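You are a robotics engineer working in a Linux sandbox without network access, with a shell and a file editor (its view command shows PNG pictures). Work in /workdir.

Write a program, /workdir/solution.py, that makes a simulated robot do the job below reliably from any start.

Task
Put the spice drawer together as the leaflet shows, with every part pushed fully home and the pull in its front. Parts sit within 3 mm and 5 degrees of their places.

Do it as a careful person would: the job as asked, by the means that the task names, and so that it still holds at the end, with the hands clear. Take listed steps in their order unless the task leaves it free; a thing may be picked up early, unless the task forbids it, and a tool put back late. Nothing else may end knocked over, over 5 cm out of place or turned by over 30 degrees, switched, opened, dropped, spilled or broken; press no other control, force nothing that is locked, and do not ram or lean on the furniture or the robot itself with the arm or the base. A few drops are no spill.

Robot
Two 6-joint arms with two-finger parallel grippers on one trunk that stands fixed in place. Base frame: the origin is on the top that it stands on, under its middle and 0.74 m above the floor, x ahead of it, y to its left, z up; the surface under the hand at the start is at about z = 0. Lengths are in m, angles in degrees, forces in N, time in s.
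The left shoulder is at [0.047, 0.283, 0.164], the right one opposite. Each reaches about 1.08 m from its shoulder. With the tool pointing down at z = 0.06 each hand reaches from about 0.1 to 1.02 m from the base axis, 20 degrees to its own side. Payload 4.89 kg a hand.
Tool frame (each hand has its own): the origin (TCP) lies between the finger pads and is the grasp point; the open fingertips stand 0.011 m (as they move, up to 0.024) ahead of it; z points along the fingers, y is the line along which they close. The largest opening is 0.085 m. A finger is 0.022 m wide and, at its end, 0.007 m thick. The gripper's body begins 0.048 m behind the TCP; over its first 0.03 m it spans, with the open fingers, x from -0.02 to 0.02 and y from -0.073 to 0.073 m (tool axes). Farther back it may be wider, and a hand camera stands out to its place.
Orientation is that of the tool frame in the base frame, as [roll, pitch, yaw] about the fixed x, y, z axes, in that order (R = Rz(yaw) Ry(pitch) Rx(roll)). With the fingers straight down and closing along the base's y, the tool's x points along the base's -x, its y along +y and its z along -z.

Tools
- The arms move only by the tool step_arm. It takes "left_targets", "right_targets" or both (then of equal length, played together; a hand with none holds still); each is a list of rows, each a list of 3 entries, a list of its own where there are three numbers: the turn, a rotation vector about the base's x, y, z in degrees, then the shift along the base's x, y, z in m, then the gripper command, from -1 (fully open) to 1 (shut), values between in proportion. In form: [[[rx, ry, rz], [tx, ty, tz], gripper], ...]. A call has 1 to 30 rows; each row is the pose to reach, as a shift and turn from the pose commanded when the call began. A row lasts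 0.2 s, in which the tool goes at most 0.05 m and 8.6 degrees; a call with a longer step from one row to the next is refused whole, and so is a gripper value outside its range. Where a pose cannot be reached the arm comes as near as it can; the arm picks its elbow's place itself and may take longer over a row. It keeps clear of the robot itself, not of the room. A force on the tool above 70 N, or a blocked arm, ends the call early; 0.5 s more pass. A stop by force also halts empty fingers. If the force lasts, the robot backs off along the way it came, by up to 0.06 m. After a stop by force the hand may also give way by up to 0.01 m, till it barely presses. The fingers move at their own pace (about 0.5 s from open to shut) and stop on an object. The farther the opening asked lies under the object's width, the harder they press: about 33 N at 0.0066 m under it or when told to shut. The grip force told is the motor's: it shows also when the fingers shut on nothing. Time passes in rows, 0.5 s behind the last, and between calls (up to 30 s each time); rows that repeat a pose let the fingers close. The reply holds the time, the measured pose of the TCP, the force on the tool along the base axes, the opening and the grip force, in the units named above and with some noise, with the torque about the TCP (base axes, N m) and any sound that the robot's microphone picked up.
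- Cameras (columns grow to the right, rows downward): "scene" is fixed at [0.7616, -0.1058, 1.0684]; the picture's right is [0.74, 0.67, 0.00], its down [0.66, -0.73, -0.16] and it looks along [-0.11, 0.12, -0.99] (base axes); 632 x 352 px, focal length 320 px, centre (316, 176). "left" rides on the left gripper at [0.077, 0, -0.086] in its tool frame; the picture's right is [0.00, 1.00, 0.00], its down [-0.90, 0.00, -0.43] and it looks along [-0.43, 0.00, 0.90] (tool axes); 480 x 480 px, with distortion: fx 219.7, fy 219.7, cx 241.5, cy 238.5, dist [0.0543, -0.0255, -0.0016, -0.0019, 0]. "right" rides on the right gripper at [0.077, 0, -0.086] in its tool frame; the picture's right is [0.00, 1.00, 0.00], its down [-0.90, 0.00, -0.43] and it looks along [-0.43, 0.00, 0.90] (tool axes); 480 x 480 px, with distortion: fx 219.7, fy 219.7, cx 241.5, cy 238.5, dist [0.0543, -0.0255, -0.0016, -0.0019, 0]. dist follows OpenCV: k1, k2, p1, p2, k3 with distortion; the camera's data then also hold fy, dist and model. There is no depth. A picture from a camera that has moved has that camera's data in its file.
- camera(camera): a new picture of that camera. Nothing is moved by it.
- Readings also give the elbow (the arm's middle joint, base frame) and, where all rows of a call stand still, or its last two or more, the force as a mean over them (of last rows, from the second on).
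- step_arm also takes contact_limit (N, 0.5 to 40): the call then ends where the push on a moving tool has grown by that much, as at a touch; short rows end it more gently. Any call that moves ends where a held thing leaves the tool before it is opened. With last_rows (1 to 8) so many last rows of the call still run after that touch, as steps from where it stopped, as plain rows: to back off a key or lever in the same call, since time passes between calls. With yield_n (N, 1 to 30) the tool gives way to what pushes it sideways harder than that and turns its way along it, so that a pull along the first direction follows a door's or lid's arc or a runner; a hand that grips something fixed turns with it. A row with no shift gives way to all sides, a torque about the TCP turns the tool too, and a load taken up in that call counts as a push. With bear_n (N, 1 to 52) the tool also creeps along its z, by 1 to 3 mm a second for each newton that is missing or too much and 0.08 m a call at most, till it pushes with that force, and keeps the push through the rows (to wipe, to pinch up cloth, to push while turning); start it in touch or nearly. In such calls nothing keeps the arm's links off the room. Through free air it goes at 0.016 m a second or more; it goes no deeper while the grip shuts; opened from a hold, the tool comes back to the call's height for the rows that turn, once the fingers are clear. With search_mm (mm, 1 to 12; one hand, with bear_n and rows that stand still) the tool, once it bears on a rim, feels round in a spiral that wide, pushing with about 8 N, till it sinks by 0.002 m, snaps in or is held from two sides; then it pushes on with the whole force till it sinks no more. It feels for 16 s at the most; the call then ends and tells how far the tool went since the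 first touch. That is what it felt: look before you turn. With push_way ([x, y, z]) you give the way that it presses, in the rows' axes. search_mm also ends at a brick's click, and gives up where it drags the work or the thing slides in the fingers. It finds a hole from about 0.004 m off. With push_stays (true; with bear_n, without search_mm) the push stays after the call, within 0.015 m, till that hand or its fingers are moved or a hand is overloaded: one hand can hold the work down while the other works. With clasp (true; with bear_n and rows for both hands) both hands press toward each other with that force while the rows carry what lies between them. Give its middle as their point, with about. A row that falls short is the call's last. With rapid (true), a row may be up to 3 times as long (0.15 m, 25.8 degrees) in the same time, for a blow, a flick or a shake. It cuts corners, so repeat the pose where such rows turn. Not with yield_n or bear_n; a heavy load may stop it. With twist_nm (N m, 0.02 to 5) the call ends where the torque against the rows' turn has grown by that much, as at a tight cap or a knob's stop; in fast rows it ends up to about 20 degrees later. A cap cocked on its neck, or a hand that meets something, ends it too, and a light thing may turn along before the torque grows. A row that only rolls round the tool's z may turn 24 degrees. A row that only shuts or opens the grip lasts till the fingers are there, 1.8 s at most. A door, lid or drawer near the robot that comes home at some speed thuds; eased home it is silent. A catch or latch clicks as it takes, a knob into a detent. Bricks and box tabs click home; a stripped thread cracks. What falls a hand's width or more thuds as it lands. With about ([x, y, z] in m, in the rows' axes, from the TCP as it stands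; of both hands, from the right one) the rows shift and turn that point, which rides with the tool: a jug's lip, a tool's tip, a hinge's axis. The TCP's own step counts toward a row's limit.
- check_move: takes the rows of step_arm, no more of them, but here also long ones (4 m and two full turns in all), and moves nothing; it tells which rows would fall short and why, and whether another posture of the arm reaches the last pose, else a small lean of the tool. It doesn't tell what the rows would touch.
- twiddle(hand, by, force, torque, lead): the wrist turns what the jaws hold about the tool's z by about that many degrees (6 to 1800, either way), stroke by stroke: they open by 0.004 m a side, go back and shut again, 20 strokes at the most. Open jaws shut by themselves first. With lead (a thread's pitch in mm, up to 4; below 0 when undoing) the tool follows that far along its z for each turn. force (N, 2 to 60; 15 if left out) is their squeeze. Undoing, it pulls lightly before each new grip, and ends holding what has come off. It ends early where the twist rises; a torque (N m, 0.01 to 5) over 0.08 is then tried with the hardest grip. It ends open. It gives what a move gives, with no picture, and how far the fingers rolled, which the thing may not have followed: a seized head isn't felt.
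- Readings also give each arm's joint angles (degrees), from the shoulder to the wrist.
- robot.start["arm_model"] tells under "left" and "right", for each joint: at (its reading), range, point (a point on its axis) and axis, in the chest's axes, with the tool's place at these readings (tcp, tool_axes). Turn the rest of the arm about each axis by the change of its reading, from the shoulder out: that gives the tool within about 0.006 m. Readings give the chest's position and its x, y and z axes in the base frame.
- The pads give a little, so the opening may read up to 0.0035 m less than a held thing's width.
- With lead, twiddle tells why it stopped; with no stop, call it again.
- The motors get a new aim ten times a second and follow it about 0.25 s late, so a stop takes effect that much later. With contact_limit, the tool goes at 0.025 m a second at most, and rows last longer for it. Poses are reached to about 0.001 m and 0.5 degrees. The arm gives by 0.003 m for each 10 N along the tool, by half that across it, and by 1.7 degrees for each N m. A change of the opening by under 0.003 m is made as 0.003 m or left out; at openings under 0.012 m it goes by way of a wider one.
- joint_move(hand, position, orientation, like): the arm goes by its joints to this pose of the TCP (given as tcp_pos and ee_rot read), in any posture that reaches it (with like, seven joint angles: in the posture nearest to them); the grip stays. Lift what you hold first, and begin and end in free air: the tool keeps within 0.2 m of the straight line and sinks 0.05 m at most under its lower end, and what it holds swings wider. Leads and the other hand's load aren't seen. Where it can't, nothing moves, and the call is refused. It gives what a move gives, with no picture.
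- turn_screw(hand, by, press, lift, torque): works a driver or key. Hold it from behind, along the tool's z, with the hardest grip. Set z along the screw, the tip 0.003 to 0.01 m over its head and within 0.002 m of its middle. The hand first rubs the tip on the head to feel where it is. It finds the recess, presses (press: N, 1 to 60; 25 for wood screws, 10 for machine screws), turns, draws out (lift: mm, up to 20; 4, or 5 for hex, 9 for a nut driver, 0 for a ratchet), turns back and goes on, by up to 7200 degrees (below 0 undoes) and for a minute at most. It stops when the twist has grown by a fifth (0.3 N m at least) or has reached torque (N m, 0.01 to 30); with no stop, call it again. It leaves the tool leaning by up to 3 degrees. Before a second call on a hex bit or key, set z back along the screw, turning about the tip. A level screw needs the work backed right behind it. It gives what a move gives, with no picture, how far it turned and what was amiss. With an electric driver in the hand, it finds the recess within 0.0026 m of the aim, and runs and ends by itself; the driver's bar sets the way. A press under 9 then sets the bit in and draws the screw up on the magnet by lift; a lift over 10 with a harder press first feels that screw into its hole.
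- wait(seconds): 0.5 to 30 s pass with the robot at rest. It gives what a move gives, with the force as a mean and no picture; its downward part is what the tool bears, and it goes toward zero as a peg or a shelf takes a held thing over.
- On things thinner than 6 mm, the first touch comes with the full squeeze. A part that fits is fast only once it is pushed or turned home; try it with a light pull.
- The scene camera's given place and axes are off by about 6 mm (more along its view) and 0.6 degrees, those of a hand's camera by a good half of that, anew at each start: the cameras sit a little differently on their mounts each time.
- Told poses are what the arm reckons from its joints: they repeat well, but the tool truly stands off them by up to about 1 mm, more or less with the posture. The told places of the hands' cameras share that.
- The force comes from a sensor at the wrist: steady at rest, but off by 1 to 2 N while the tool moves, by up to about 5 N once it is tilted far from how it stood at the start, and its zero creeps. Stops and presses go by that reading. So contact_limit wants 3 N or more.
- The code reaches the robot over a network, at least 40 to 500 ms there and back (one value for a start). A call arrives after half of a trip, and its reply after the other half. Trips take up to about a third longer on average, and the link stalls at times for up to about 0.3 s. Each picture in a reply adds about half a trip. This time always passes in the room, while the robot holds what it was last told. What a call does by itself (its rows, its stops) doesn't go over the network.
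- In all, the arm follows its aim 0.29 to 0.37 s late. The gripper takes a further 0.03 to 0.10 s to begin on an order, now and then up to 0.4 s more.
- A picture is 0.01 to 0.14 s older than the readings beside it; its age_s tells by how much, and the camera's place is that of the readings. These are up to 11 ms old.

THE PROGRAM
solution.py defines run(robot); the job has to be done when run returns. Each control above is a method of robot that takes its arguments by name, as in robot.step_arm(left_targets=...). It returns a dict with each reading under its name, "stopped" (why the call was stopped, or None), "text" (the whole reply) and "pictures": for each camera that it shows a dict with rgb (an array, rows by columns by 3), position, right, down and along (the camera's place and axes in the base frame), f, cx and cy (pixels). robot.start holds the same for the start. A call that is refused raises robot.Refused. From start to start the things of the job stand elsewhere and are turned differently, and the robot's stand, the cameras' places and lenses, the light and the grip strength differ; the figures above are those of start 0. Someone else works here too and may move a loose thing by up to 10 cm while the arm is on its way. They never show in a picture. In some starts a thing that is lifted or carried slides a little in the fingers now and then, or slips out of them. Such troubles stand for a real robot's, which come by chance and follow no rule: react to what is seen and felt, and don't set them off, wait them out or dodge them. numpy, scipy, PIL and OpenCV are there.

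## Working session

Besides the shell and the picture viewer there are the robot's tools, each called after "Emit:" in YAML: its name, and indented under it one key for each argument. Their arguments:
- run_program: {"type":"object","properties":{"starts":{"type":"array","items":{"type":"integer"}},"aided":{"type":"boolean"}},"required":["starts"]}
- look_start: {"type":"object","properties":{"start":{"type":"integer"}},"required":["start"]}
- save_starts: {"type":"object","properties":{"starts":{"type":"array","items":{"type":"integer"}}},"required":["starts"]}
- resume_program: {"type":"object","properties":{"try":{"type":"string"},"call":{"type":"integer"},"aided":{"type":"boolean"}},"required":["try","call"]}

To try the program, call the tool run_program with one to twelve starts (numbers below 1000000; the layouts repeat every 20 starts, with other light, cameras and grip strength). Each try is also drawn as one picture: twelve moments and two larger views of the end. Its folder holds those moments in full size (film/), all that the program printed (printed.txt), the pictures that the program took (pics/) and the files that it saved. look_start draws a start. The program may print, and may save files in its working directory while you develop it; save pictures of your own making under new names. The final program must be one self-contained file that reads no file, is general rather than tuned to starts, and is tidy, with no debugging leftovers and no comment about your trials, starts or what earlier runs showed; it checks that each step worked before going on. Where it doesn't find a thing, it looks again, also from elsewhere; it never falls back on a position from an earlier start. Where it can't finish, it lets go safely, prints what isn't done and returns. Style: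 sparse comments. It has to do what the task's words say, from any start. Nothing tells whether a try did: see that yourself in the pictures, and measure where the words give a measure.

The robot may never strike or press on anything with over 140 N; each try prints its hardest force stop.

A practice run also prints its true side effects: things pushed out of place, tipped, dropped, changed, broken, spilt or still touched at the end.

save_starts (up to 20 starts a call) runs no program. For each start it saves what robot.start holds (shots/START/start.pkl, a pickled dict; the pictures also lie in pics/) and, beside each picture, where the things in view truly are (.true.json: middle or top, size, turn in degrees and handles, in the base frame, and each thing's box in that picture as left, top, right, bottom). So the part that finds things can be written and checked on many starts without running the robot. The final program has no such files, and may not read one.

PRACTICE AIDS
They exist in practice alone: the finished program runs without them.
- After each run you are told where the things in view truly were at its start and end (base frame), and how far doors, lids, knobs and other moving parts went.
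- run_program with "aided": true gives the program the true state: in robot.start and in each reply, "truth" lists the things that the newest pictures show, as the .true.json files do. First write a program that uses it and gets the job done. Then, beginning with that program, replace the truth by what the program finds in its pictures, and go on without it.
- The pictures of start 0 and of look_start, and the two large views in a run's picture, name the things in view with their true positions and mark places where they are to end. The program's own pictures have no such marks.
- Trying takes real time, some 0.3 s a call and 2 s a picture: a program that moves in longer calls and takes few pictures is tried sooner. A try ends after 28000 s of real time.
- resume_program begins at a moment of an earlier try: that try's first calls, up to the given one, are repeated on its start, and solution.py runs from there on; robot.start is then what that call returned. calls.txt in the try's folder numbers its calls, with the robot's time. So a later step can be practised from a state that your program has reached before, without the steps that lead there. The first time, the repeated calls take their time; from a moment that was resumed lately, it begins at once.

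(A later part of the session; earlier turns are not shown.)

```bash
cd /workdir && cat src/f_handle.py
```

```text
# ---------------------------------------------------------------- taking parts and putting them down

def turns_alike(shape):
    """Turns that leave a part looking the same."""
    return [(0, 0, 0)] + [(0, 0, 180)] * (shape in (SLAT, LONG, SHORT)) + [(15, 0, 0), (-15, 0, 0)] * (shape is PULL)


class Handler(Bench):
    def grasps(self, part, arm):
        """Poses of the tool on the part from which it can be set in, the best first."""
        across = -90 * arm.side
        if part is self.pull:
            return [pose((13, 0, 0), (0, pitch, 0)) @ hand(z=fingertip(26) - depth) for pitch, depth in ((0, 7), (-10, 4))]
        if part is self.short:
            return [hand(0, y * arm.side, 32, across) for y in (22, -22)]
        if part in self.sides.values():
            return [hand(x, 0, 42) for x in (-43, -60)]
        z = {FRONT: 48, BACK: 40, LONG: 32, SLAT: fingertip(48) - 2}[part.shape]
        return [hand(0, y, z, -90 if part is self.long else across) for y in (0, 16, -16)]

    def edge_holds(self, part, grasp):
        """Holds across the height of a board that lies flat; they leave the grasp free for the other hand."""
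        if part.shape in (SLAT, PULL):
            return []
        height, ends = part.shape.high[2], apply(inv(grasp), part.shape.corners)[:, 0]
        spots = [*np.arange(ends.max() - 13, 55, -25), *np.arange(ends.min() + 13, -55, 25)]
        return [grasp @ pose((x, 0, grasp[2, 3] - height / 2), (face, 0, 0)) @ at(z=part.thickness / 2 - fingertip(height), yaw=spin)
                for x, face, spin in product(spots, (90, -90), (0, 180))]

    def letting_go(self, part, grasp):
        """The tool's pose at the drawer when the part is let go."""
        return self.front.T @ (at(SIDE_END + 15, 0, SLAT_Z) if part.shape is SLAT else part.home) @ grasp

    def bracing(self, arm, part, grasp):
        """The pose in which the shut fingers keep the drawer from sliding away as the other hand pushes the part in."""
        x, out = (9, 1) if part.shape is SLAT else (SIDE_END + 5, -1)
        poses = [self.front.T @ pose((x + out * gap, 0, z), (0, out * lean, 0)) @ pose(turn=(-aside * arm.side, 0, 0))
                 @ hand(z=fingertip(0), heading=-90 * arm.side)
                 for (gap, z, lean), aside in product(((9, 10, 20), (10.5, 14, 12), (12, 22, 6), (13, 25, 1)), (0, 10, 20))]
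        return self.easiest(arm, poses, self.letting_go(part, grasp))

    def fitting_strain(self, arm, part, grasp):
        T = self.letting_go(part, grasp)
        strain = arm.strain(T, self.easel)
        if part.shape in (SLAT, PULL):
            strain += arm.other.strain(self.bracing(arm.other, part, grasp), self.easel, T)
        return strain

    def off_the_floor(self, T, width):
        """The tool pose drawn back till the fingertips clear what the parts lie on."""
        tips = apply(T, box((-11, 11), (-width / 2 - 7, width / 2 + 7), (fingertip(width),)))
        floor = BOARD_TOP * BOARD.holds(apply(inv(self.board.T), tips) * (1, 1, 0) + (0, 0, 1), -12).any()
        return T @ at(z=max(floor + 0.9 - tips[:, 2].min(), 0) / T[2, 2])

    def choose(self, part):
        """The easiest way to take the part: an arm, its hold and the grip's width, and the other hand's grasp if that has to take over."""
        around = np.vstack([apply(other.pose(), other.shape.points) for other in self.known + [self.leaflet] if other is not part])
        options = []
        for fitter in self.arms:
            for rank, grasp in enumerate(self.grasps(part, fitter)):
                ways = [(fitter, grasp, part.thickness)] + [(fitter.other, hold, part.shape.high[2]) for hold in self.edge_holds(part, grasp)]
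                fitting = 30 * self.fitting_strain(fitter, part, grasp) + 150 * rank
                for (arm, hold, width), turn in product(ways, turns_alike(part.shape)):
                    place = part.T @ pose(turn=turn)
                    if (place @ hold)[2, 2] > -0.6:
                        continue
                    T = self.off_the_floor(place @ hold, width)
                    if hand_shape(width + 24).holds(apply(inv(T), around), -1.5).any():
                        continue
                    aside = arm.side * apply(inv(self.board.T), part.middle)[1]
                    cost = fitting + 30 * arm.strain(T, self.easel) + abs(turn[0]) + 0.3 * (abs(arm.twist(T)) - aside) + 600 * T[2, 2]
                    cost += 300 * (arm is not fitter) + 500 * sum(norm(T[:3, 3] - miss) < 9 for miss in part.misses)
                    options.append((cost, place, arm, inv(place) @ T, width, None if arm is fitter else grasp))
        if not options:
            raise Trouble(f"the {part.name} lies so that it can't be taken")
        _, part.T, *way = min(options, key=lambda option: option[0])
        return way

    def pick(self, part):
        arm, part.grasp, width, final = self.choose(part)
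        self.park(arm.other)
        arm.travel(part.T @ part.grasp @ at(z=-55), width + 24)
        self.look_at_loose(arm, part)
        T = inv(arm.error) @ part.T @ part.grasp @ at(y=-arm.centre)
        arm.go(T @ at(z=-45))
        if arm.go(T, pace=5, rest=1, contact_limit=6):
            if norm(arm.pose[:3, 3] - T[:3, 3]) > 2:
                part.misses.append(T[:3, 3])
                raise Trouble(f"the fingers met something beside the {part.name}")
            arm.go(arm.pose @ at(z=-1))
        arm.grip(part, width)
        part.source = arm.pose @ part.T
        self.withdraw(arm)
        if final is not None:
            self.hand_over(part, final)

    def withdraw(self, arm):
        """Lifts what the hand holds; a slat or the pull is first drawn out of the drawer."""
        part = arm.held
        x, y, z = apply(inv(self.front.T), part.middle)
        if part.shape is SLAT and SIDE_END - 30 < x < 0 and abs(y) < 10 and z < 14:
            arm.shift((SIDE_END - 36 - x) * self.front.T[:3, 0], pace=5, contact_limit=20)
        if part is self.pull and norm((x - 16, y, z - HOLE_Z)) < 14:
            arm.shift((50 - x) * self.front.T[:3, 0], pace=5, contact_limit=20)
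        arm.shift((0, 0, 16), pace=8)

    def hand_over(self, part, grasp):
        """Turns a board that was taken up flat toward the other hand, which takes it in the grasp."""
        giver, taker = part.parent, part.parent.other
        offers = [self.board.T @ hand(0, y, 200, heading, lean) @ inv(grasp)
                  for y, heading, lean in product((160, -160, 0), range(0, 360, 30), (45, -45))]
        offer = min(offers, key=lambda T: taker.strain(T @ grasp, self.easel) + giver.strain(T @ part.grasp, self.easel, T @ grasp)
                    + 0.02 * (abs(taker.twist(T @ grasp)) + abs(giver.twist(T @ part.grasp))))
        giver.travel(offer @ part.grasp, rest=0)
        taker.travel(offer @ grasp @ at(z=-130), part.thickness + 24, rest=0)
        taker.go(offer @ grasp @ at(z=-55), rest=3)
        views = self.rig.views(*self.arms)
        self.track_held(views, part)
        self.align(views, [part])
        self.check_hold(self.refine(views, [part]), part)
        if taker.go(inv(taker.error) @ part.pose() @ grasp, pace=5, rest=1, contact_limit=6):
            raise Trouble(f"the {part.name} could not be handed over")
        taker.grip(part, part.thickness)
        giver.held, part.T, part.grasp = None, inv(grasp), grasp
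        part.source = part.source if part.stand is None else part.stand
        giver.set_opening(giver.held_width + 20)
        giver.go(giver.aim @ at(z=-100), pace=15)

    def put_down(self, arm):
        """Takes what the hand holds back to where it came from, feeling for the gap between the blocks that held it."""
        part = arm.held
        self.withdraw(arm)
        arm.shift((0, 0, max(130 - arm.aim[2, 3], 0)), pace=15)
        self.park(arm.other)
        T = part.source @ inv(part.T)
        arm.travel(at(z=50) @ T, rest=0)
        for y in (0, 2, -2, 0):
            arm.go(at(z=max(arm.aim[2, 3] - T[2, 3], 0) + 4) @ T @ at(y=y))
            arm.go(at(z=-1) @ T @ at(y=y), pace=4, rest=1, contact_limit=4)
            if arm.pose[2, 3] < T[2, 3] + 5:
                break
        arm.let_go()
        part.T = part.source
        for gap in (3.5, 12):
            arm.set_opening(arm.held_width + gap)
```

```bash
cd /workdir && cat src/g_job.py
```

```text
# ---------------------------------------------------------------- the job

ATTEMPTS = 6
FINGER = 7.0
NUDGES = [(0, 0), (0, 0), (1, 0), (-1, 0), (0, 1), (0, -1)]


class Job(Handler):
    def release(self, arm):
        part = arm.let_go()
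        arm.set_opening(part.thickness + 10)
        part.attach(self.front)

    def present(self, part, place, watch):
        """Holds the part at the place while the other hand looks on."""
        arm, helper = part.parent, part.parent.other
        self.park(helper)
        arm.travel(place @ inv(part.T), rest=0)
        self.watch(helper, *watch)
        self.look_at_drawer()
        arm.centre = (part.T @ part.grasp)[1, 3]

    def line_up(self, part, goal, keys, slack):
        """Of the aims that the arm can take, the one that brings the part's key points nearest to their goal."""
        arm = part.parent
        near, steps, options = snap(inv(arm.error) @ goal @ inv(part.T)), grid((1, 1, 1)), []
        for turn in steps:
            T = from_angles(near[:3, 3], angles_of(near) + 0.5 * turn)
            off = inv(goal) @ arm.error @ T @ part.T
            miss = apply(off, keys) - keys + (steps @ goal[:3, :3])[:, None]
            cost = ((miss / slack) ** 2).sum(2).mean(1) + (norm(turn_of(off)) / 1.2) ** 2
            options.append((cost.min(), pose(steps[cost.argmin()]) @ T))
        return min(options, key=lambda option: option[0])[1]

    def back_off(self, arm, shift):
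        arm.shift(shift, pace=8, rest=2)
        if arm.adrift:
            arm.reset_aim()
        self.look_at_drawer()

    def lower(self, part, goal, keys, slack, rims, watch):
        """Slides the part down, feeling at each rim (a height above its place) whether it has caught; the goal may depend on the rim."""
        def line(rim):
            T = self.line_up(part, goal(rim), np.array(keys), np.array(slack))
            T[2, 3] = (inv(arm.error) @ goal(rim) @ inv(part.T))[2, 3] + rim
            return T
        arm = part.parent
        self.present(part, goal(rims[0]) @ at(z=rims[0] + 32), watch)
        for attempt in range(6):
            below = [rim for rim in rims if line(rim)[2, 3] < arm.pose[2, 3] + 1]
            if all(self.passes(arm, line(rim), rub=(attempt > 1) * (2 if part in self.sides.values() else 1)) for rim in below):
                if not arm.go(at(z=2) @ line(0), pace=5, rest=1, contact_limit=12):
                    break
            self.back_off(arm, (0, 0, 7))
        else:
            raise Trouble(f"the {part.name} does not go in")
        arm.go(at(z=-2.5) @ line(0), line(0), pace=1.5)
        self.release(arm)
        for _ in range(3):
            arm.shift((0, 0, 60), pace=20, rest=2)
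            if self.look_at_drawer(part, (3, 3, 12, 0, 0, 0)) and self.is_home(part, 7):
                return
            top = at(z=part.shape.high[2] + fingertip(0) - part.grasp[2, 3]) @ part.grasp
            arm.set_opening(0)
            arm.go(inv(arm.error) @ self.front.T @ part.home @ at(z=-6) @ top, pace=5, contact_limit=15)
        raise Trouble(f"the {part.name} is not home")

    def passes(self, arm, T, rub):
        """Whether the tool gets down through this pose; a part that catches there may be rubbed so far over the rim till it sinks."""
        def free():
            return (arm.force - force)[2] < 2.2 and abs((arm.torque - torque) @ T[:3, 1]) < 0.12
        if arm.go(at(z=max(arm.aim[2, 3] - T[2, 3] - 8, 2)) @ T, at(z=2) @ T, pace=5, rest=3, contact_limit=5):
            return False
        force, torque = arm.force, arm.torque
        if not arm.go(at(z=-3.5) @ T, pace=4, rest=3, contact_limit=5) and free():
            return True
        for x in (0, 1, -1) if rub and arm.pose[2, 3] < T[2, 3] + 1 else ():
            arm.go(*[pose(self.front.T[:3, :3] @ (x, y, -2.3)) @ T for y in (0, rub, -rub, 0)], pace=1, rest=3)
            if free():
                return True
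        return False

    def fit_side(self, part):
        # The side keeps its shoulder off the front till that is below the front's top.
        def goal(rim):
            return self.front.T @ part.home @ at(-2.2 if rim > 55 else -0.3, 0, 0, -0.3 * np.sign(part.home[1, 3]))
        self.lower(part, goal, [(0, 0, 5.4)], (0.5, 0.3, 9), [58, 52.6], (36, part.home[1, 3], 72, 108, 40))

    def square_sides(self, least, most, each):
        """The sides swivel in their dovetails; pinches them straight till their spread at the back, summed and each, is within bounds."""
        def side_at(s, spread):
            return self.sides[s].home @ at(yaw=s * np.degrees(spread / BACK_DADO))
        for _ in range(6):
            out = self.spread(BACK_DADO)
            if least < sum(out.values()) < most and max(map(abs, out.values())) < each:
                return
            target = (least + most) / 4
            s = max(out, key=out.get)
            s = s if out[s] > target + 0.8 else -s
            arm, side = self.arms[s < 0], self.sides[s]
            place = side_at(s, target)
            T = self.front.T @ place @ hand(-132, 0, 62) @ at(y=-arm.centre)
            self.park(arm.other)
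            arm.travel(at(z=40) @ T, 30)
            self.look_at_drawer()
            T = inv(arm.error) @ self.front.T @ place @ hand(-132, 0, 62) @ at(y=-arm.centre)
            if not arm.go(at(z=25) @ T, T, pace=5, contact_limit=6):
                arm.set_opening(0)
                arm.set_opening(26)
                side.T = place
                self.sides[-s].T = side_at(-s, max(out[-s], -1.1 - target))
            arm.shift((0, 0, 60), pace=20)
            self.watch(arm.other, 15, 0, 75, 130, 30)
            self.look_at_drawer()
        raise Trouble("the sides do not stand square")

    def brace(self, arm, part):
        finger = self.bracing(arm, part, part.grasp)
        arm.travel(pose((10 if part.shape is SLAT else -10) * self.front.T[:3, 0]) @ finger, 0, rest=0)
        arm.go(inv(arm.error) @ finger, pace=4, rest=3)
        self.look_at_drawer(part if part.parent is self.front else None, (6, 0, 0, 0, 0, 0))

    def fit_slat(self, part):
        def aim(depth, y=0, yaw=0, z=0, tilt=0):
            goal = self.across(SIDE_END, SLAT_Z) @ pose((depth - SLAT_WIDTH / 2, y, z), (tilt, 0, yaw))
            return self.line_up(part, goal, corners, np.array((3, 0.8, 0.4)))
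        arm = part.parent
        corners = np.array([(SLAT_WIDTH / 2, y, 3) for y in (56.3, -56.3)])
        self.present(part, self.across(SIDE_END, SLAT_Z) @ at(-36, 0, 4), (-110, 0, 101, 100, 35))
        self.brace(arm.other, part)
        for nudge in NUDGES:
            gap = sum(self.spread(SIDE_END).values()) / 2
            if gap > 2.4:
                break
            # One corner goes in first and then moves toward its groove's bottom, which leaves the other room.
            way = [(-7, gap + 0.2, -3.5), (0.5, gap + 0.2, -3.5), (0.5, 3 - gap, -3.5), (5, 1.5 - gap, 0), (9, 0, 0), (39, 0, 0)]
            arm.go(aim(*way[0], *nudge), pace=4, rest=2)
            arm.go(*(aim(*step, *nudge) for step in way[1:]), pace=2.5, rest=1, contact_limit=9)
            self.look_at_drawer()
            ends = np.array([apply(inv(side.pose()) @ part.pose(), corner) * (1, s, 1) for (s, side), corner in zip(self.sides.items(), corners)])
            if ends[:, 0].min() > SIDE_END + 27 and ends[:, 1].min() > -3.6:
                self.release(arm)
                return self.push_slat(arm, part)
            self.back_off(arm, (SIDE_END - 6 - ends[:, 0].max()) * self.front.T[:3, 0])
        raise Trouble(f"the {part.name} does not go into the grooves")

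    def push_slat(self, arm, part):
        """Pushes a slat that lies in the grooves home, in strokes, for the fingertips stick to its edge and bear down on it."""
        def finger(x, goal, z=0):
            lean = np.clip(35 + 0.2 * goal, 5, 28)
            edge = pose((x - SLAT_WIDTH / 2, 0, 3.5 + 0.16 * lean + z), (0, -lean, 0))
            return inv(arm.error) @ self.front.T @ edge @ hand(-FINGER, 0, fingertip(0), -90 * arm.side)
        end = part.home[0, 3]
        for force in (10, 12, 16, 20):
            x = part.T[0, 3]
            arm.go(at(z=16) @ arm.aim, finger(x - 7, x, 20), pace=20)
            arm.set_opening(0)
            for goal in [*np.arange(x + 18, end - 10, 35), end + 4 + 0.5 * force]:
                if arm.go(finger(x - 6, goal), finger(goal, goal), pace=5, contact_limit=force):
                    break
                x = goal
            tip = apply(inv(self.front.T) @ arm.error @ arm.pose, (0, 0, fingertip(0)))
            part.T = at(min(tip[0] + FINGER + SLAT_WIDTH / 2 + 4, end), 0, SLAT_Z)
            x = min(part.T[0, 3] - 8, -70)
            arm.go(pose(-6 * self.front.T[:3, 0]) @ arm.aim, finger(x, x, 68), pace=20, rest=2)
            if self.look_at_drawer(part, (15, 0, 0, 0, 0, 0)) and -1.2 < part.T[0, 3] - end < 3:
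                return
        raise Trouble(f"the {part.name} is not home")

    def fit_back(self, part):
        self.lower(part, lambda rim: self.place_of(part), [(0, 55, 0), (0, -55, 0)], (0.3, 0.6, 9), [52], (-45, 0, 101, 110, 35))

    def fit_long(self, part):
        def goal(rim):
            T = self.place_of(part)
            return T @ at(y=np.clip((inv(T) @ self.across(CROSS_DADO, FLOOR_Z))[1, 3], -0.4, 0.4))
        self.lower(part, goal, [(0, 75, 0), (0, -75, 0)], (0.3, 0.5, 9), [47, 40.6], (-5, 0, 80, 115, 40))

    def fit_short(self, part):
        def goal(rim):
            T = self.place_of(part)
            return T @ at(*np.clip(0.6 * (inv(T) @ self.long.pose())[:2, 3], -0.5, 0.5))
        self.lower(part, goal, [(0, 54, 0), (0, -54, 0)], (0.3, 0.3, 9), [41, 18], (35, 0, 101, 110, 35))

    def fit_pull(self, part):
        arm, watch = part.parent, (125, 0, 75, 85, 40)
        self.present(part, self.front.T @ part.home @ at(36), watch)
        self.brace(arm.other, part)
        for nudge in NUDGES:
            before, *way = (self.line_up(part, self.front.T @ part.home @ at(x, *nudge), np.array([(-19, 0, 0)]), np.array((3, 0.3, 0.3)))
                            for x in (15, 11, -12))
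            arm.go(before, pace=5, rest=2)
            arm.go(*way, pace=3, contact_limit=15)
            self.look_at_drawer(hidden=True)
            if (inv(self.front.T @ part.home) @ part.pose())[0, 3] < 5:
                break
            self.back_off(arm, 20 * self.front.T[:3, 0])
        else:
            raise Trouble("the pull does not go into its hole")
        self.release(arm)
        arm.shift((0, 0, 70), pace=20)
        arm.other.shift(-8 * self.front.T[:3, 0], pace=8)
        self.park(arm)
        self.watch(arm.other, *watch)
        if not (self.look_at_drawer(part, (12, 0, 0, 0, 0, 0)) and self.is_home(part, 2.2)):
            raise Trouble("the pull is not home")

    def resume(self, part):
        """Goes on with a part that has been found again, if it is in the drawer; tells whether it is home then."""
        part.T = min((part.T @ pose(turn=turn) for turn in turns_alike(part.shape)), key=lambda T: distance(T, self.front.T @ part.home))
        x, y, z = apply(inv(self.front.T), part.T[:3, 3])
        part.attach(self.front)
        if part.shape is SLAT and SIDE_END + 3 < x < 0 and abs(y) < 5 and abs(z - SLAT_Z) < 2.5:
            arm = min(self.arms, key=lambda arm: self.fitting_strain(arm, part, self.grasps(part, arm)[0]))
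            part.grasp = self.grasps(part, arm)[0]
            self.park(arm.other)
            arm.travel(at(z=50) @ self.letting_go(part, part.grasp), 0)
            self.brace(arm.other, part)
            self.push_slat(arm, part)
        elif not self.is_home(part, 2.2 if part is self.pull else 7):
            part.attach(None)
        return part.parent is self.front

    def install(self, part, attempt):
        if attempt or not (part.known and self.front.known):
            self.recover(part, attempt)
            if self.resume(part):
                return
        if len(self.drawer) > 2:
            self.square_sides({SLAT: -1.2, BACK: -0.3}.get(part.shape, -2), 3, 4.5)
        self.pick(part)
        fitting = {SLAT: self.fit_slat, BACK: self.fit_back, LONG: self.fit_long, SHORT: self.fit_short, PULL: self.fit_pull}
        fitting.get(part.shape, self.fit_side)(part)

    def finish(self, attempt):
        if attempt:
            self.recover(self.front, attempt)
        else:
            self.inspect()
        self.square_sides(-1.5, 2.2, 1.3)
        for part in self.parts[1:]:
            if not self.is_home(part, 2.8):
                raise Trouble(f"the {part.name} is not in its place")

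    def inspect(self):
        for arm in self.arms:
            self.park(arm)
        for arm in self.arms:
            self.watch(arm, -45, 0, 101, 110, 35)
        self.look_at_drawer()

    def clear_hands(self, attempt):
        for arm in self.arms[::(-1) ** attempt]:
            if arm.held:
                self.put_down(arm)
            self.park(arm)

    def recover(self, part, attempt):
        """Empties the hands and finds out anew how things stand; a front that has been moved goes back to its place."""
        self.clear_hands(attempt)
        part.attach(None)
        self.seek(part)
        if len(self.drawer) > 1:
            self.inspect()
        elif self.front.stand is not None and distance(self.front.T, self.front.stand) > 20:
            self.pick(self.front)
            self.front.source = self.front.stand
            self.put_down(self.front.parent)

    def persist(self, step, *arguments):
        for attempt in range(ATTEMPTS):
            try:
                return step(*arguments, attempt)
            except (Trouble, self.rig.robot.Refused) as trouble:
                reason = trouble
        raise Trouble(reason)


def run(robot):
    job = Job(robot)
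    left = job.parts[1:]
    try:
        job.calibrate()
        job.persist(job.survey)
        while left:
            job.persist(job.install, left[0])
            left.pop(0)
        job.persist(job.finish)
        print("The drawer is put together.")
    except Trouble as trouble:
        print(f"Not finished: {trouble}. Still to set in: {', '.join(part.name for part in left) or 'nothing'}.")
    try:
        job.persist(job.clear_hands)
    except Trouble as trouble:
        print(f"The hands are not clear: {trouble}.")
```

```bash
cd /workdir && cat src/c1_vision.py src/c2_search.py
```

```text
# ---------------------------------------------------------------- pictures and pose fitting

class Link:
    """A pose that a fit may adjust; it is drawn toward its anchor, or without one toward where it was."""

    def __init__(self, T, anchor=None):
        self.T, self.anchor = np.array(T, float), anchor


def chain_pose(chain):
    T = np.eye(4)
    for link in chain:
        T = T @ link.T
    return T


class Part(Link):
    """T is the pose on its parent: the base (None), an arm that holds it, or the drawer's front."""

    def __init__(self, name, shape, thickness=0.0, home=np.eye(4)):
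        super().__init__(np.eye(4))
        self.name, self.shape, self.thickness, self.home = name, shape, thickness, home
        self.parent = self.grasp = self.source = self.stand = None
        self.known = False
        self.misses = []

    def chain(self, view=None):
        if self.parent is None:
            return [self]
        if isinstance(self.parent, Part):
            return self.parent.chain(view) + [self]
        return [view.tools[self.parent] if view else Link(self.parent.error @ self.parent.pose), self]

    def pose(self, view=None):
        return chain_pose(self.chain(view))

    @property
    def middle(self):
        return apply(self.pose(), self.shape.middle)

    def attach(self, parent):
        T = self.pose()
        self.parent = parent
        self.T = inv(chain_pose(self.chain()[:-1])) @ T

    def play(self, deviations):
        """Six standard deviations along the parent's axes, restated along the part's own."""
        return np.sqrt(np.reshape(deviations, (2, 3)) ** 2 @ self.T[:3, :3] ** 2).ravel()


def camera_pose(picture):
    T = np.eye(4)
    T[:3, :3] = Rotation.from_matrix(np.array([picture[k] for k in ("right", "down", "along")]).T).as_matrix()
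    T[:3, 3] = 1000 * np.asarray(picture["position"])
    return T


@cache
def hand_shape(width):
    """The room that a gripper and its wrist take, in the tool frame."""
    w, tip = width / 2, fingertip(width)
    solids = [box((-40, 40), (-45, 45), (-260, -70)), box((-20, 20), (-46, 46), (-70, -50)), box((40, 100), (-24, 24), (-135, -92))]
    for s in (1, -1):
        solids += [box((-11.5, 11.5), (s * (w - 0.3), s * (w + 8)), (tip - 39, tip + 0.5)),
                   box((-9, 9), (s * w, s * (w + 13.5)), (tip - 39, tip - 9)),
                   np.vstack([box((-20, 20), (s * (w + 2), s * (w + 27)), (tip - 60, tip - 44)),
                              box((-14, 14), (s * (w + 2), s * (w + 15)), (tip - 36,)),
                              box((-20, 20), (s * 8, s * (62 + 0.28 * w)), (-85, -60))])]
    return Shape(solids, spacing=15)


def pads_shape(width):
    tip = fingertip(width)
    return Shape([box((-11, 11), (s * width / 2, s * (width / 2 + 7)), (tip - 37.5, tip)) for s in (1, -1)], spacing=1.0)


def fingertip(width):
    """How far the fingertips stand ahead of the TCP."""
    return np.sqrt(57.15 ** 2 - (width / 2 - 5.3) ** 2) - 33.4


class View:
    """A picture with the poses of the camera and of both hands."""

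    def __init__(self, picture, arm, tools, hands):
        self.picture, self.rgb = picture, np.asarray(picture["rgb"])
        self.ycc = cv2.GaussianBlur(cv2.cvtColor(self.rgb.astype(np.float32), cv2.COLOR_RGB2YCrCb), (0, 0), 0.6)
        self.size = np.array(self.rgb.shape[1::-1])
        self.focal = np.array([picture["f"], picture.get("fy", picture["f"])])
        self.centre = np.array([picture["cx"], picture["cy"]])
        self.dist = picture.get("dist", np.zeros(5))
        self.arm, self.tools, self.hands = arm, tools, hands
        self.chain = [tools[arm], arm.mount] if arm else [Link(camera_pose(picture))]

    def pose(self):
        return chain_pose(self.chain)

    def pixels(self, q):
        """Pixels of points given in the camera's frame; far outside the picture for points that it can't see."""
        depth = np.maximum(q[..., 2], 1e-3)
        x, y = np.clip(q[..., 0] / depth, -1.5, 1.5), np.clip(q[..., 1] / depth, -1.5, 1.5)
        k1, k2, p1, p2, k3 = self.dist
        r = np.minimum(x * x + y * y, 2.6)
        f = 1 + r * (k1 + r * (k2 + r * k3))
        uv = np.stack([x * f + 2 * p1 * x * y + p2 * (r + 2 * x * x), y * f + p1 * (r + 2 * y * y) + 2 * p2 * x * y], -1)
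        return np.where(q[..., 2:] > 5, uv * self.focal + self.centre, -1000)

    def inside(self, uv, border=4):
        return ((uv > border) & (uv < self.size - 1 - border)).all(-1)

    def clear(self, points, parts):
        """Which of the points (base frame) neither a part nor a hand hides."""
        eye = self.pose()[:3, 3]
        left = np.arange(len(points))
        blocks = [(self.hands[a], self.tools[a].T, 0.7) for a in self.hands] + [(p.shape, p.pose(self), 0) for p in parts]
        for shape, T, margin in blocks:
            local = inv(T)
            e, p = apply(local, eye), apply(local, points[left])
            way = p - e
            t = np.clip(way @ (shape.middle - e) / (way * way).sum(1), 0, 1)
            near = np.nonzero(norm(e + t[:, None] * way - shape.middle) < norm(shape.high - shape.middle) + 1)[0]
            left = np.delete(left, near[shape.hides(e, p[near], margin)])
        clear = np.zeros(len(points), bool)
        clear[left] = True
        return clear

    def edges(self, wanted, parts):
        """Per wanted part, the edge samples that should show here: pixels, normals, and which lie well apart from other edges."""
        camera = self.pose()
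        found = []
        for part in wanted:
            shape, T = part.shape, part.pose(self)
            facing = np.einsum("nkd,nd->nk", shape.faces, apply(inv(T), camera[:3, 3]) - shape.points) > 0
            uv = self.pixels(apply(inv(camera) @ T, shape.points))
            i = np.nonzero(self.inside(uv) & ((facing[:, 0] != facing[:, 1]) | (facing[:, 0] & shape.sharp)))[0]
            i = i[self.clear(apply(T, shape.points[i]), parts)]
            along = self.pixels(apply(inv(camera) @ T, shape.points[i] + 0.1 * shape.ways[i])) - uv[i]
            found.append((part, i, uv[i], along[:, ::-1] * (-1, 1) / np.maximum(norm(along), 1e-9)[:, None]))
        uv, normal = (np.vstack([f[k] for f in found]) for k in (2, 3))
        a, b = cKDTree(uv).query_pairs(4.5, output_type="ndarray").T
        alike = (normal[a] * normal[b]).sum(1)
        gap = np.abs(((uv[a] - uv[b]) * (normal[a] + np.sign(alike)[:, None] * normal[b])).sum(1)) / 2
        beside = (gap > 0.4) & (gap < 3) & (np.abs(alike) > 0.9)
        alone = ~np.isin(np.arange(len(uv)), np.r_[a[beside], b[beside]])
        alone = np.split(alone, np.cumsum([len(f[1]) for f in found])[:-1])
        return [(*f, a) for f, a in zip(found, alone) if len(a) > 2]

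    @cached_property
    def edge_distances(self):
        """For twelve directions, how far each pixel is from an edge that runs that way."""
        dx, dy = (cv2.Sobel(self.ycc, cv2.CV_32F, *d) for d in ((1, 0), (0, 1)))
        edge = cv2.Canny(dx.astype(np.int16), dy.astype(np.int16), 18, 36, L2gradient=True) > 0
        way = np.degrees(np.arctan2(2 * (dx * dy).sum(2), (dx * dx - dy * dy).sum(2))) + 180
        return np.array([cv2.distanceTransform((~edge | (np.abs(wrap(way - 30 * k)) > 32)).astype(np.uint8), cv2.DIST_L2, 3)
                         for k in range(12)])

    def edge_gap(self, q, further):
        """Pixels from each point (camera frame) to the nearest edge that runs toward the further point."""
        uv = self.pixels(q)
        way = self.pixels(further) - uv
        k = np.round(np.degrees(np.arctan2(way[..., 1], way[..., 0])) / 15).astype(int) % 12
        u, v = np.moveaxis(np.clip(np.round(uv).astype(int), 0, self.size - 1), -1, 0)
        return np.where(self.inside(uv), self.edge_distances[k, v, u], 9)

    def offsets(self, uv, normal, reach):
        """Signed distance in pixels to the likeliest edge along each normal, and that edge's strength."""
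        s = np.arange(-reach - 1, reach + 1.01, 0.25)
        profile = 0
        for k in (-1, 0, 1):
            m = ((uv + k * normal[:, ::-1] * (1, -1))[:, None] + s[:, None] * normal[:, None]).astype(np.float32)
            profile = profile + cv2.remap(self.ycc, m[..., 0], m[..., 1], cv2.INTER_CUBIC, borderMode=cv2.BORDER_REPLICATE) / 3
        slope, s = norm(profile[:, 4:] - profile[:, :-4]), s[2:-2]
        mid = slope[:, 1:-1]
        score = ((mid >= slope[:, :-2]) & (mid > slope[:, 2:])) * np.minimum(mid, 20 + 0.2 * mid) * np.exp(-0.5 * (s[1:-1] / reach) ** 2)
        best, rows = score.argmax(1) + 1, np.arange(len(uv))
        a, b, c = (slope[rows, best + k] for k in (-1, 0, 1))
        seen = score.max(1) > 2.5
        return np.where(seen, s[best] + 0.125 * (a - c) / np.minimum(a - 2 * b + c, -1e-6), reach), b * seen


def fit(views, wanted, parts, free, reaches=(4, 2.5, 1.5, 1.5)):
    """Moves the free links (link: its six standard deviations) until the wanted parts' edges lie on those in the views.

    Returns for each wanted part the share of its edges that are met, the few cross edges counting for more,
    and how many samples could be seen."""
    links = list(free)
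    before = [link.T if link.anchor is None else link.anchor for link in links]
    stiffness = 1 / np.concatenate([free[link] for link in links]).astype(float) ** 2
    for reach in reaches:
        moved = [inv(T) @ link.T for T, link in zip(before, links)]
        H = np.diag(stiffness)
        g = -stiffness * np.concatenate([np.r_[T[:3, 3], turn_of(T)] for T in moved])
        tally = {part: np.zeros((2, 3)) for part in wanted}
        for view in views:
            camera = view.pose()
            for part, i, uv, normal, alone in view.edges(wanted, parts):
                error, strength = view.offsets(uv, normal, reach)
                axis = np.abs(part.shape.ways[i]).argmax(1)
                tally[part] += np.bincount(axis, alone & (np.abs(error) < 0.8) & (strength > 5), 3), np.bincount(axis, alone, 3)
                weight = np.minimum(strength / 15, 1) ** 2 / (1 + (4 * error / reach) ** 2) ** 2 / (0.4 * reach) ** 2
                weight[~alone] *= 0.25
                world = apply(part.pose(view), part.shape.points[i])
                q = apply(inv(camera), world)
                slope = np.stack([((view.pixels(q + 0.01 * d) - uv) * normal).sum(1) for d in np.eye(3)], 1) / 0.01
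                slope = slope @ camera[:3, :3].T
                J = np.zeros((len(i), len(g)))
                for chain, sign in ((part.chain(view), 1), (view.chain, -1)):
                    for n, link in enumerate(chain):
                        if link in free:
                            frame = chain_pose(chain[:n + 1])
                            local, k = slope @ frame[:3, :3], 6 * links.index(link)
                            J[:, k:k + 6] += sign * np.c_[local, np.radians(np.cross(apply(inv(frame), world), local))]
                H += J.T @ (J * weight[:, None])
                g += J.T @ (weight * error)
        for link, step in zip(links, np.linalg.solve(H, g).reshape(-1, 6)):
            link.T = link.T @ pose(step[:3], step[3:])
    return {part: ((met / np.sqrt(count + 1)).sum() / max(np.sqrt(count).sum(), 1), count.sum()) for part, (met, count) in tally.items()}


# ---------------------------------------------------------------- searching

RESTING = (1.5, 1.5, 0.2, 0.1, 0.1, 1.5)
FALLEN = (1.5, 1.5, 1.5, 2, 2, 1.5)
STEADY = (0.5, 0.5, 0.5, 0.06, 0.06, 0.06)
HELD = (0.4, 0.4, 0.4, 0.3, 0.3, 0.3)
SLID = (1.5, 0.4, 1.5, 0.3, 1.5, 0.3)


def grid(counts):
    return np.array(list(product(*(range(-n, n + 1) for n in counts))), float)


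def scan(views, wanted, parts, link, span, step, frame=np.eye(4), blur=3.0):
    """Tries a grid of moves of the link about a frame on it, leaves it where the edges agree best and returns that score."""
    samples, of_camera = [], link in views[0].chain
    for view in views:
        points, ways, to_camera = [], [], np.eye(4)
        for part, i, *_ in view.edges(wanted, parts):
            if not of_camera:
                chain = part.chain(view)
                to_camera = inv(view.pose()) @ chain_pose(chain[:chain.index(link) + 1]) @ frame
            T = inv(view.pose() @ to_camera) @ part.pose(view)
            points.append(apply(T, part.shape.points[i]))
            ways.append(part.shape.ways[i] @ T[:3, :3].T)
        if points:
            every = 1 + sum(map(len, points)) // 140
            samples.append((view, to_camera, np.vstack(points)[::every], np.vstack(ways)[::every], every))
    if not samples:
        return 0.0
    step = np.repeat(step, 3)
    moves, around = grid(np.round(span / step).astype(int)) * step, grid(np.sign(span).astype(int))
    for blur in (blur, 0.6 * blur, 0.35 * blur):
        score = 0
        for view, to_camera, points, ways, every in samples:
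            T = to_camera @ pose(moves[:, :3], moves[:, 3:])
            score = score + every * np.exp(-0.5 * (view.edge_gap(apply(T, points), apply(T, points + ways)) / blur) ** 2).sum(1)
        best, step = moves[np.argsort(-score)[:12]], step * 0.4
        moves = (best[:, None] + around * step).reshape(-1, 6)
    move = frame @ pose(best[0, :3], best[0, 3:]) @ inv(frame)
    link.T = link.T @ (inv(move) if of_camera else move)
    return score.max() / sum(every * len(points) for _, _, points, _, every in samples)


def edge_field(views, parts, low, high, z, scale):
    """Edges of all views laid onto a level plane, as doubled directions; those that truly lie in the plane add up."""
    x, y = np.meshgrid(np.arange(low[0], high[0], scale), np.arange(low[1], high[1], scale))
    points = np.dstack([x, y, np.full(x.shape, z)])
    field, total = 0, 1e-6
    for view in views:
        q = apply(inv(view.pose()), points)
        uv = view.pixels(q).astype(np.float32)
        coarse = points[2::4, 2::4] - (0, 0, 2)
        clear = view.clear(coarse.reshape(-1, 3), parts).reshape(coarse.shape[:2]).astype(np.float32)
        weight = view.inside(uv) * cv2.resize(clear, x.shape[::-1]) / np.maximum(norm(q), 250) ** 2
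        flat = cv2.GaussianBlur(cv2.remap(view.ycc, uv[..., 0], uv[..., 1], cv2.INTER_LINEAR), (0, 0), 0.5)
        dx, dy = (cv2.Sobel(flat, cv2.CV_32F, *d, scale=0.125) for d in ((1, 0), (0, 1)))
        tensor = np.dstack([(dx * dx - dy * dy).sum(2), 2 * (dx * dy).sum(2)])
        field = field + tensor * (weight / ((dx * dx + dy * dy).sum(2) + 40))[..., None]
        total = total + weight
    return (field / total[..., None]).astype(np.float32)


def candidates(views, parts, shape, rest, low, high, scale=2.0, count=4):
    """The likeliest places, but for a half turn, of a shape that rests as given with its middle between two corners."""
    points, ways, height = shape.outline(rest)
    radius = int(norm(points[:, :2]).max() / scale) + 2
    low, high = low - radius * scale, high + radius * scale
    field = edge_field(views, parts, low, high, height, scale)
    doubled = 2 * np.arctan2(ways[:, 0], -ways[:, 1])
    yaws = np.arange(0, 180, np.clip(130 / radius, 1.5, 10))
    scores = []
    for yaw in yaws:
        template = np.zeros((2 * radius + 1, 2 * radius + 1, 2), np.float32)
        u, v = np.round(apply(at(yaw=yaw), points)[:, :2] / scale + radius).astype(int).T
        np.add.at(template, (v, u), np.c_[np.cos(doubled + np.radians(2 * yaw)), np.sin(doubled + np.radians(2 * yaw))] / len(points))
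        scores.append(cv2.matchTemplate(field, template, cv2.TM_CCORR))
    score, best = np.max(scores, 0), np.argmax(scores, 0)
    found = []
    for _ in range(count):
        v, u = np.unravel_index(score.argmax(), score.shape)
        found.append(at(*(low + scale * (radius + np.array([u, v]))), 0, yaws[best[v, u]]))
        score[max(v - 5, 0):v + 6, max(u - 5, 0):u + 6] = -1
    return found


def level_frame(part):
    return inv(part.pose()) @ at(*part.middle, yaw_of(part.pose()))


def overlaps(part, others):
    core = apply(part.pose(), 0.6 * part.shape.points + 0.4 * part.shape.middle)
    return any(other.shape.holds(apply(inv(other.pose()), core), -1).mean() > 0.3 for other in others)


def best_views(views, point, count=4):
    seeing = [v for v in views if v.inside(v.pixels(apply(inv(v.pose()), point)), 20) and v.clear(point[None], [])[0]]
    return sorted(seeing, key=lambda v: norm(v.pose()[:3, 3] - point))[:count]


def trial(views, part, parts, play, reaches=(4, 3, 2, 1.5)):
    """Fits the part alone and tells how well it then explains the views, from 0 to 1."""
    tools = {link: link.T for view in views for link in view.tools.values()}
    share, count = fit(views, [part], parts, {part: part.play(play), **dict.fromkeys(tools, STEADY)}, reaches)[part]
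    for link in tools:
        link.T = tools[link]
    return share * count / (count + 20)


def track(views, part, parts, span, plays, frame, middle=np.eye(4)):
    """Fits the part where it is expected and where a scan about a frame on it leads; the latter has to be clearly better."""
    expected = part.T
    scan(views, [part], parts, part, (0, 1, 0, 0, 0, 0), (2.5, 2.5), frame)
    near = trial(views, part, parts, plays[0], (2.5, 1.5, 1.5)), part.T
    part.T = expected @ frame @ middle @ inv(frame)
    scan(views, [part], parts, part, span, (2.5, 2.5), frame)
    wide = trial(views, part, parts, plays[1], (2.5, 1.5, 1.5)), part.T
    part.T = wide[1] if wide[0] > near[0] + 0.07 else near[1]


def face_the_dado(views, part, parts):
    """Turns the standing back round if the notch in its top edge shows on the other side."""
    spots = apply(part.pose(), [(x, y, BACK.high[2] + 0.2) for x in (3, -3) for y in (0, -8, 8)])
    contrast = np.zeros(2)
    for view in views:
        uv = view.pixels(apply(inv(view.pose()), spots))
        if view.inside(uv).all() and view.clear(spots, parts).all():
            colours = np.array([cv2.getRectSubPix(view.ycc, (1, 1), tuple(p))[0, 0] for p in uv]).reshape(2, 3, 3)
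            contrast += norm(colours[:, 0] - colours[:, 1:].mean(1))
    if contrast[1] > contrast[0]:
        part.T = part.T @ at(yaw=180)


def search(views, part, others, rests, low, high, askew=False):
    """Puts the part where it explains the views best, and tells how sure that is, from 0 to 1."""
    tries, results, parts = [], [(0.0, part.T)], others + [part]
    for rest in rests:
        for place, half in product(candidates(views, others, part.shape, rest, low, high), (0, 180)):
            part.T = place @ at(yaw=half) @ rest
            near = best_views(views, part.middle)
            if near and not overlaps(part, others):
                tries.append((scan(near, [part], parts, part, (3, 3, 0, 0, 0, 2), (3, 2), inv(rest)), part.T, near))
    for _, T, near in sorted(tries, key=lambda t: -t[0])[:12 if askew else 6]:
        part.T = T
        results.append((trial(near, part, parts, RESTING), part.T))
        if askew and max(r[0] for r in results) < 0.8:
            part.T = T
            for span in ((3, 3, 9, 20, 20, 0), (6, 6, 6, 4, 4, 4)):
                scan(near, [part], parts, part, span, (3, 4), level_frame(part))
            results.append((trial(near, part, parts, FALLEN) - 0.04, part.T))
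    sure, part.T = max(results, key=lambda r: r[0])
    if part.shape is BACK:
        face_the_dado(best_views(views, part.middle), part, others)
    return sure


def paper_only(picture):
    """The picture with all that is bright and colourless in white, print included, and the rest in black."""
    rgb = np.asarray(picture["rgb"], np.float32)
    paper = (rgb.min(2) > 0.62 * np.percentile(rgb, 99)) & (rgb.min(2) > 0.8 * rgb.max(2))
    mask = cv2.morphologyEx(paper.astype(np.uint8), cv2.MORPH_CLOSE, np.ones((7, 7)))
    return dict(picture, rgb=np.dstack([200 * cv2.morphologyEx(mask, cv2.MORPH_OPEN, np.ones((5, 5)))] * 3))
```

```bash
cd /workdir && for f in dev/mk.sh dev/dbg.py dev/hooks.py dev/e6.py dev/l.py dev/sum.py dev/off.py dev/t_look.py dev/mont.py dev/t_choice.py; do echo "## $f"; cat $f; done; ls runs | tail -20; df -h /workdir | tail -1
```

```text
## dev/mk.sh
#!/bin/bash
# mk.sh [experiment] [resume state]
cd /workdir; cat src/*.py dev/dbg.py dev/hooks.py dev/${1:-e6}.py > solution.py
if [ -n "$2" ]; then echo "RESUME='/workdir/$2'" >> solution.py; else echo "RESUME=None" >> solution.py; fi
python3 -m py_compile solution.py
## dev/dbg.py

import pickle, traceback, os
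np.set_printoptions(precision=2,suppress=True,linewidth=200)
def p6(T): return np.r_[T[:3,3],turn_of(T)]
def overlay(view,parts,name,scale=2,hands=False):
    im=cv2.resize(view.rgb[:,:,::-1],None,fx=scale,fy=scale,interpolation=cv2.INTER_CUBIC)
    for part,i,uv,normal,al in view.edges(parts,parts):
        e,s=view.offsets(uv,normal,1.5)
        for p,a,b,c in zip(uv,e,s,al):
            q=(p+0.5)*scale-0.5
            cv2.circle(im,(int(round(q[0])),int(round(q[1]))),1,(0,255,0) if abs(a)<0.8 and b>5 else (0,0,255) if c else (255,128,0),-1)
    cv2.imwrite(name+'.jpg',im)
def job_state(j):
    return dict(arms=[(a.told_mount,a.mount.T,a.command,a.aim,a.error,a.foot,getattr(a.held,'name',None)) for a in j.arms],
        parts=[(p.T,p.known,getattr(p.parent,'name',None)) for p in j.parts],board=j.board.T,leaflet=j.leaflet.T,
        grasps=[p.grasp for p in j.parts],sources=[p.source for p in j.parts],stands=[p.stand for p in j.parts],more=[(a.adrift,a.centre,a.held_width) for a in j.arms],extra={k:v for k,v in vars(j).items() if k in ('site','stands')},state={k:v for k,v in j.rig.state.items() if k not in('pictures','truth')})
def set_state(j,d):
    by={x.name:x for x in j.parts+j.arms}
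    for a,m in zip(j.arms,d['arms']):
        a.told_mount,a.mount.T,a.command,a.aim,a.error,a.foot=m[:6]; a.held=by.get(m[6])
    for a,m in zip(j.arms,d.get('more',[])): a.adrift,a.centre,a.held_width=(*m,getattr(a.held,'thickness',0))[:3]
    for p,g in zip(j.parts,d.get('grasps',[])): p.grasp=g
    for p,g in zip(j.parts,d.get('sources',[])): p.source=g
    for p,g in zip(j.parts,d.get('stands',[])): p.stand=g
    for p,(T,k,par) in zip(j.parts,d['parts']): p.T,p.known,p.parent=T,k,by.get(par)
    j.board.T,j.leaflet.T=d['board'],d['leaflet']; j.easel=cKDTree(apply(j.leaflet.T,EASEL)); vars(j).update(d['extra'])
class Fake:
    def __init__(s,start): s.start=start
def blank_job():
    return Job(Fake(pickle.load(open('/workdir/shots/0/start.pkl','rb'))))
def extra(rig): return [l[:150] for l in rig.state['text'].split('\n') if not l.startswith(('left_','right_','chest','clock')) and 'joints allow' not in l]
## dev/hooks.py

LOG=open('log.txt','w'); CALLS=[0]; JOB=[None]; NV=[0]
def log(*a,show=False):
    j=JOB[0]; line='%4d %5.0f '%(CALLS[0],j.rig.state['clock'] if j else 0)+' '.join(map(str,a))
    LOG.write(line+'\n'); LOG.flush()
    if show: print(line)
LAST={}
def truth(out):
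    for t in out.get('truth') or []:
        c=1000*np.array(t['centre']); seen=LAST.setdefault(t['name'],[])
        if seen and min(norm(c-o) for o in seen[-9:])>6 and 'board' not in t['name']: log('TRUE',t['name'],c,'yaw',t['yaw'],'tilt',t['tilt'])
        if not seen or min(norm(c-o) for o in seen[-9:])>3: seen.append(c)
class Counting:
    def __init__(s,r): s.r=r; s.start=r.start; s.Refused=r.Refused; s.shots={}; truth(r.start)
    def __getattr__(s,k):
        f=getattr(s.r,k)
        def g(**kw):
            CALLS[0]+=1; out=f(**kw)
            if k=='camera': s.shots[kw['camera']]=out['pictures'][kw['camera']]
            truth(out)
            return out
        return g
def hook(cls,name):
    def deco(f):
        old=getattr(cls,name); setattr(cls,name,lambda self,*a,**k:f(old,self,*a,**k))
    return deco
@hook(Arm,'play')
def _(old,a,poses,**o):
    try: return old(a,poses,**o)
    finally:
        j=JOB[0]; s=''
        if a.held and j: s=' part '+str(p6(inv(j.front.T@a.held.home)@a.held.pose()))
        log('  ',a.name[0],len(poses),o or '','at',a.pose[:3,3],'lag',a.pose[:3,3]-a.aim[:3,3],'F',a.force,'M',a.torque,'w %.1f'%a.width,s,*extra(a.rig))
@hook(Rig,'views')
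def _(old,rig,*c,**k):
    vs=old(rig,*c,**k); j=JOB[0]
    if j and j.easel is not None:
        NV[0]+=1
        pickle.dump((job_state(j),{v.arm.name if v.arm else 'scene':rig.robot.shots.get(v.arm.name if v.arm else 'scene') for v in vs}),open('v%03d.pkl'%NV[0],'wb'))
    return vs
@hook(Bench,'refine')
def _(old,j,views,wanted,*a,**k):
    met=old(j,views,wanted,*a,**k)
    if a and a[0][0]==6: return met
    for v in views: overlay(v,j.known,'v%03d_%s'%(NV[0],v.arm.name))
    log('look',NV[0],' | '.join('%s %.2f/%d'%(p.name,*q) for p,q in met.items()))
    for p in wanted:
        log('      ',p.name,p6(inv(j.board.T)@p.T) if p.parent is None else p6(inv(p.home)@p.T) if p.parent is j.front else ('in hand',p6(p.T@p.grasp)))
    return met
_search=search
def search(views,part,*a,**k):
    r=_search(views,part,*a,**k); log('search',part.name,'%.2f'%r,p6(inv(JOB[0].board.T)@part.T),'mid',part.middle); return r
_init=Trouble.__init__
def _t(self,*a): _init(self,*a); log('TROUBLE',*a,show=not isinstance(a[0],Exception))
Trouble.__init__=_t
def save(j,name):
    pickle.dump(job_state(j),open(name+'.pkl','wb')); log('SAVED',name)
@hook(Job,'install')
def _(old,j,part,attempt):
    save(j,'s%03d'%CALLS[0]); log('INSTALL',part.name,attempt); old(j,part,attempt)
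@hook(Job,'finish')
def _(old,j,attempt):
    save(j,'s%03d'%CALLS[0]); log('INSTALL finish',attempt); old(j,attempt)
@hook(Job,'choose')
def _(old,j,part):
    w=old(j,part); log('CHOOSE',part.name,w[0].name,p6(w[1]),w[2],w[3] is not None,'strain %.0f'%w[0].strain(part.T@w[1],j.easel)); return w
def make_job(robot,resume=None):
    robot=Counting(robot)
    if resume:
        j=blank_job(); set_state(j,pickle.load(open(resume,'rb'))); j.rig.robot=robot; j.rig.state=robot.start
        CALLS[0]=int(resume[-7:-4])
    else: j=Job(robot)
    JOB[0]=j; return j
## dev/e6.py

def run(robot):
    j=make_job(robot,RESUME)
    try:
        if not RESUME: j.calibrate(); j.persist(j.survey); log('board',p6(j.board.T),'leaflet',p6(j.leaflet.T),[p6(inv(a.told_mount)@a.mount.T) for a in j.arms])
        for p in j.parts[1:]:
            if p.parent is not j.front: j.persist(j.install,p)
        j.persist(j.finish)
        print('done',np.array(list(j.spread(BACK_DADO).values())))
    except Trouble: save(j,'s%03d'%CALLS[0]); j.rig.robot.camera(camera='scene')
    j.persist(j.clear_hands)
## dev/l.py
import sys,re
# l.py log from to
a,b=int(sys.argv[2]),int(sys.argv[3])
for l in open(sys.argv[1]+'/log.txt'):
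    n=int(l[:4])
    if a<=n<=b:
        l=re.sub(r'\[\s+','[',l.rstrip()); l=re.sub(r'\s+',' ',l).replace("{'contact_limit': ","c").replace('}','').replace("('in hand', array(","hand").replace('))','').replace(' ]',']')
        if len(sys.argv)>4 and not re.search(sys.argv[4],l): continue
        l=re.sub(r' lag \[[^\]]*\]','',l) if 'LAG' not in sys.argv else l
        print(l[:230])
## dev/sum.py
import re,sys
for r in sys.argv[1:]:
    out=[]
    for l in open('runs/'+r+'/log.txt').read().split('\n'):
        if 'INSTALL' in l: out.append('\n'+l[:4]+' '+l.split('INSTALL')[1][:8]+':')
        if 'stopped' in l: out.append('STOP'+l[:4].strip())
        if 'TROUBLE' in l: out.append('!'+l[:4].strip()+l.split('TROUBLE')[1]+'!')
        if 'TRUE' in l and 'leaflet' in l: out.append('LEAFLET'+l[:4].strip())
        m=re.search(r'(right|left) side \[(.*)\]',l)
        if m and 'search' not in l:
            v=m.group(2).split()
            if abs(float(v[0]))<9: out.append(('(' if m.group(1)=='right' else '')+'%.1f'%(float(v[5])*(-1 if m.group(1)=='right' else 1))+(')' if m.group(1)=='left' else ''))
    print('==',r,' '.join(out))
## dev/off.py
import glob,pickle,json,time,sys
for f in sorted(glob.glob('/workdir/src/*.py')): exec(compile(open(f).read(),f,'exec'))
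exec(open('/workdir/dev/dbg.py').read())
def start_of(n): return pickle.load(open(f'/workdir/shots/{n}/start.pkl','rb'))
def truth_of(n):
    out={}
    for f in glob.glob(f'/workdir/shots/{n}/pics/*.true.json'):
        for t in json.load(open(f))['things']: out[t['name']]=t
    return out
def load_view(path):
    d,pics=pickle.load(open(path,'rb')); j=blank_job(); set_state(j,d); j.rig.state=d['state']
    class R:
        def camera(s,camera): return {'pictures':pics}
    j.rig.robot=R(); j.pics=pics
    return j
## dev/t_look.py
exec(open('/workdir/dev/off.py').read())
_r=Bench.refine
def refine(j,views,wanted,*a):
    met=_r(j,views,wanted,*a); j.met,j.vs=met,views; return met
Bench.refine=refine
for f in sys.argv[1:]:
    f,*name=f.split(':'); j=load_view('runs/'+f+'.pkl'); t=time.time()
    part=[p for p in j.parts if name and p.name.startswith(name[0])]
    try:
        if len(j.pics)==1:
            arm=[a for a in j.arms if a.name in j.pics][0]; j.look_at_loose(arm,part[0]); print(p6(inv(j.board.T)@part[0].T))
        else: j.look_at_drawer(*([part[0],eval(name[1])] if part else []))
    except Trouble as e: print(e)
    print(f,'%.1fs'%(time.time()-t),' | '.join('%s %.2f/%d'%(p.name[:7],*q) for p,q in j.met.items()))
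    for a in j.arms:
        if a.held: print('  hand',p6(a.held.T@a.held.grasp),track.info)
    for v in j.vs: overlay(v,j.known,'v/%s_%s'%(f.split('/')[1],v.arm.name))
## dev/mont.py
import sys,cv2,numpy as np
# mont.py out cols scale x0,y0,x1,y1|- files...
out,cols,sc,crop=sys.argv[1],int(sys.argv[2]),float(sys.argv[3]),sys.argv[4]
ims=[]
for f in sys.argv[5:]:
    im=cv2.imread(f)
    if crop!='-':
        x0,y0,x1,y1=map(int,crop.split(',')); im=im[y0:y1,x0:x1]
    im=cv2.resize(im,None,fx=sc,fy=sc,interpolation=cv2.INTER_CUBIC)
    cv2.putText(im,f.split('/')[-1][:-4],(3,14),0,0.5,(0,255,255),1)
    ims.append(im)
h=max(i.shape[0] for i in ims); w=max(i.shape[1] for i in ims)
W=np.zeros((h*-(-len(ims)//cols),w*cols,3),np.uint8)
for k,i in enumerate(ims): W[h*(k//cols):h*(k//cols)+i.shape[0],w*(k%cols):w*(k%cols)+i.shape[1]]=i
cv2.imwrite(out,W)
## dev/t_choice.py
exec(open('/workdir/dev/off.py').read())
L=pickle.load(open('/workdir/dev/layouts.pkl','rb'))
j=load_view('/workdir/runs/032_start52/v009.pkl'); rel=[inv(j.board.T)@p.T for p in j.parts]
for n in range(20):
    j.board.T,j.leaflet.T=L[n]; j.easel=cKDTree(apply(j.leaflet.T,EASEL))
    for p,T in zip(j.parts,rel): p.T=j.board.T@T
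    out=[]; t=time.time()
    for p in j.parts[1:]:
        a,g,w,f=j.choose(p); k=int(np.argmin([distance(g,G) for G in j.grasps(p,a)]))
        s='%s%s %2.0f/%2.0f'%(a.name[0],k or ' ',a.strain(p.T@g,j.easel),j.fitting_strain(a,p,g))
        if p in (j.slats[0],j.pull):
            B=inv(j.front.T)@j.bracing(a.other,p,g); s+=' (%.0f,%.0f)'%tuple(-np.degrees(np.arcsin(B[:2,2])))
        out.append(s)
    print('%2d'%n,' | '.join(out),'%.0fs'%(time.time()-t))
031_start46
031_start47
031_start48
032_start46
032_start47
032_start48
032_start49
032_start50
032_start51
032_start52
032_start53
032_start54
032_start59
033_start61
033_start64
033_start66
033_start70
033_start72
033_start74
033_start79
/dev/vda        252G  4.4G   77G   6% /
```

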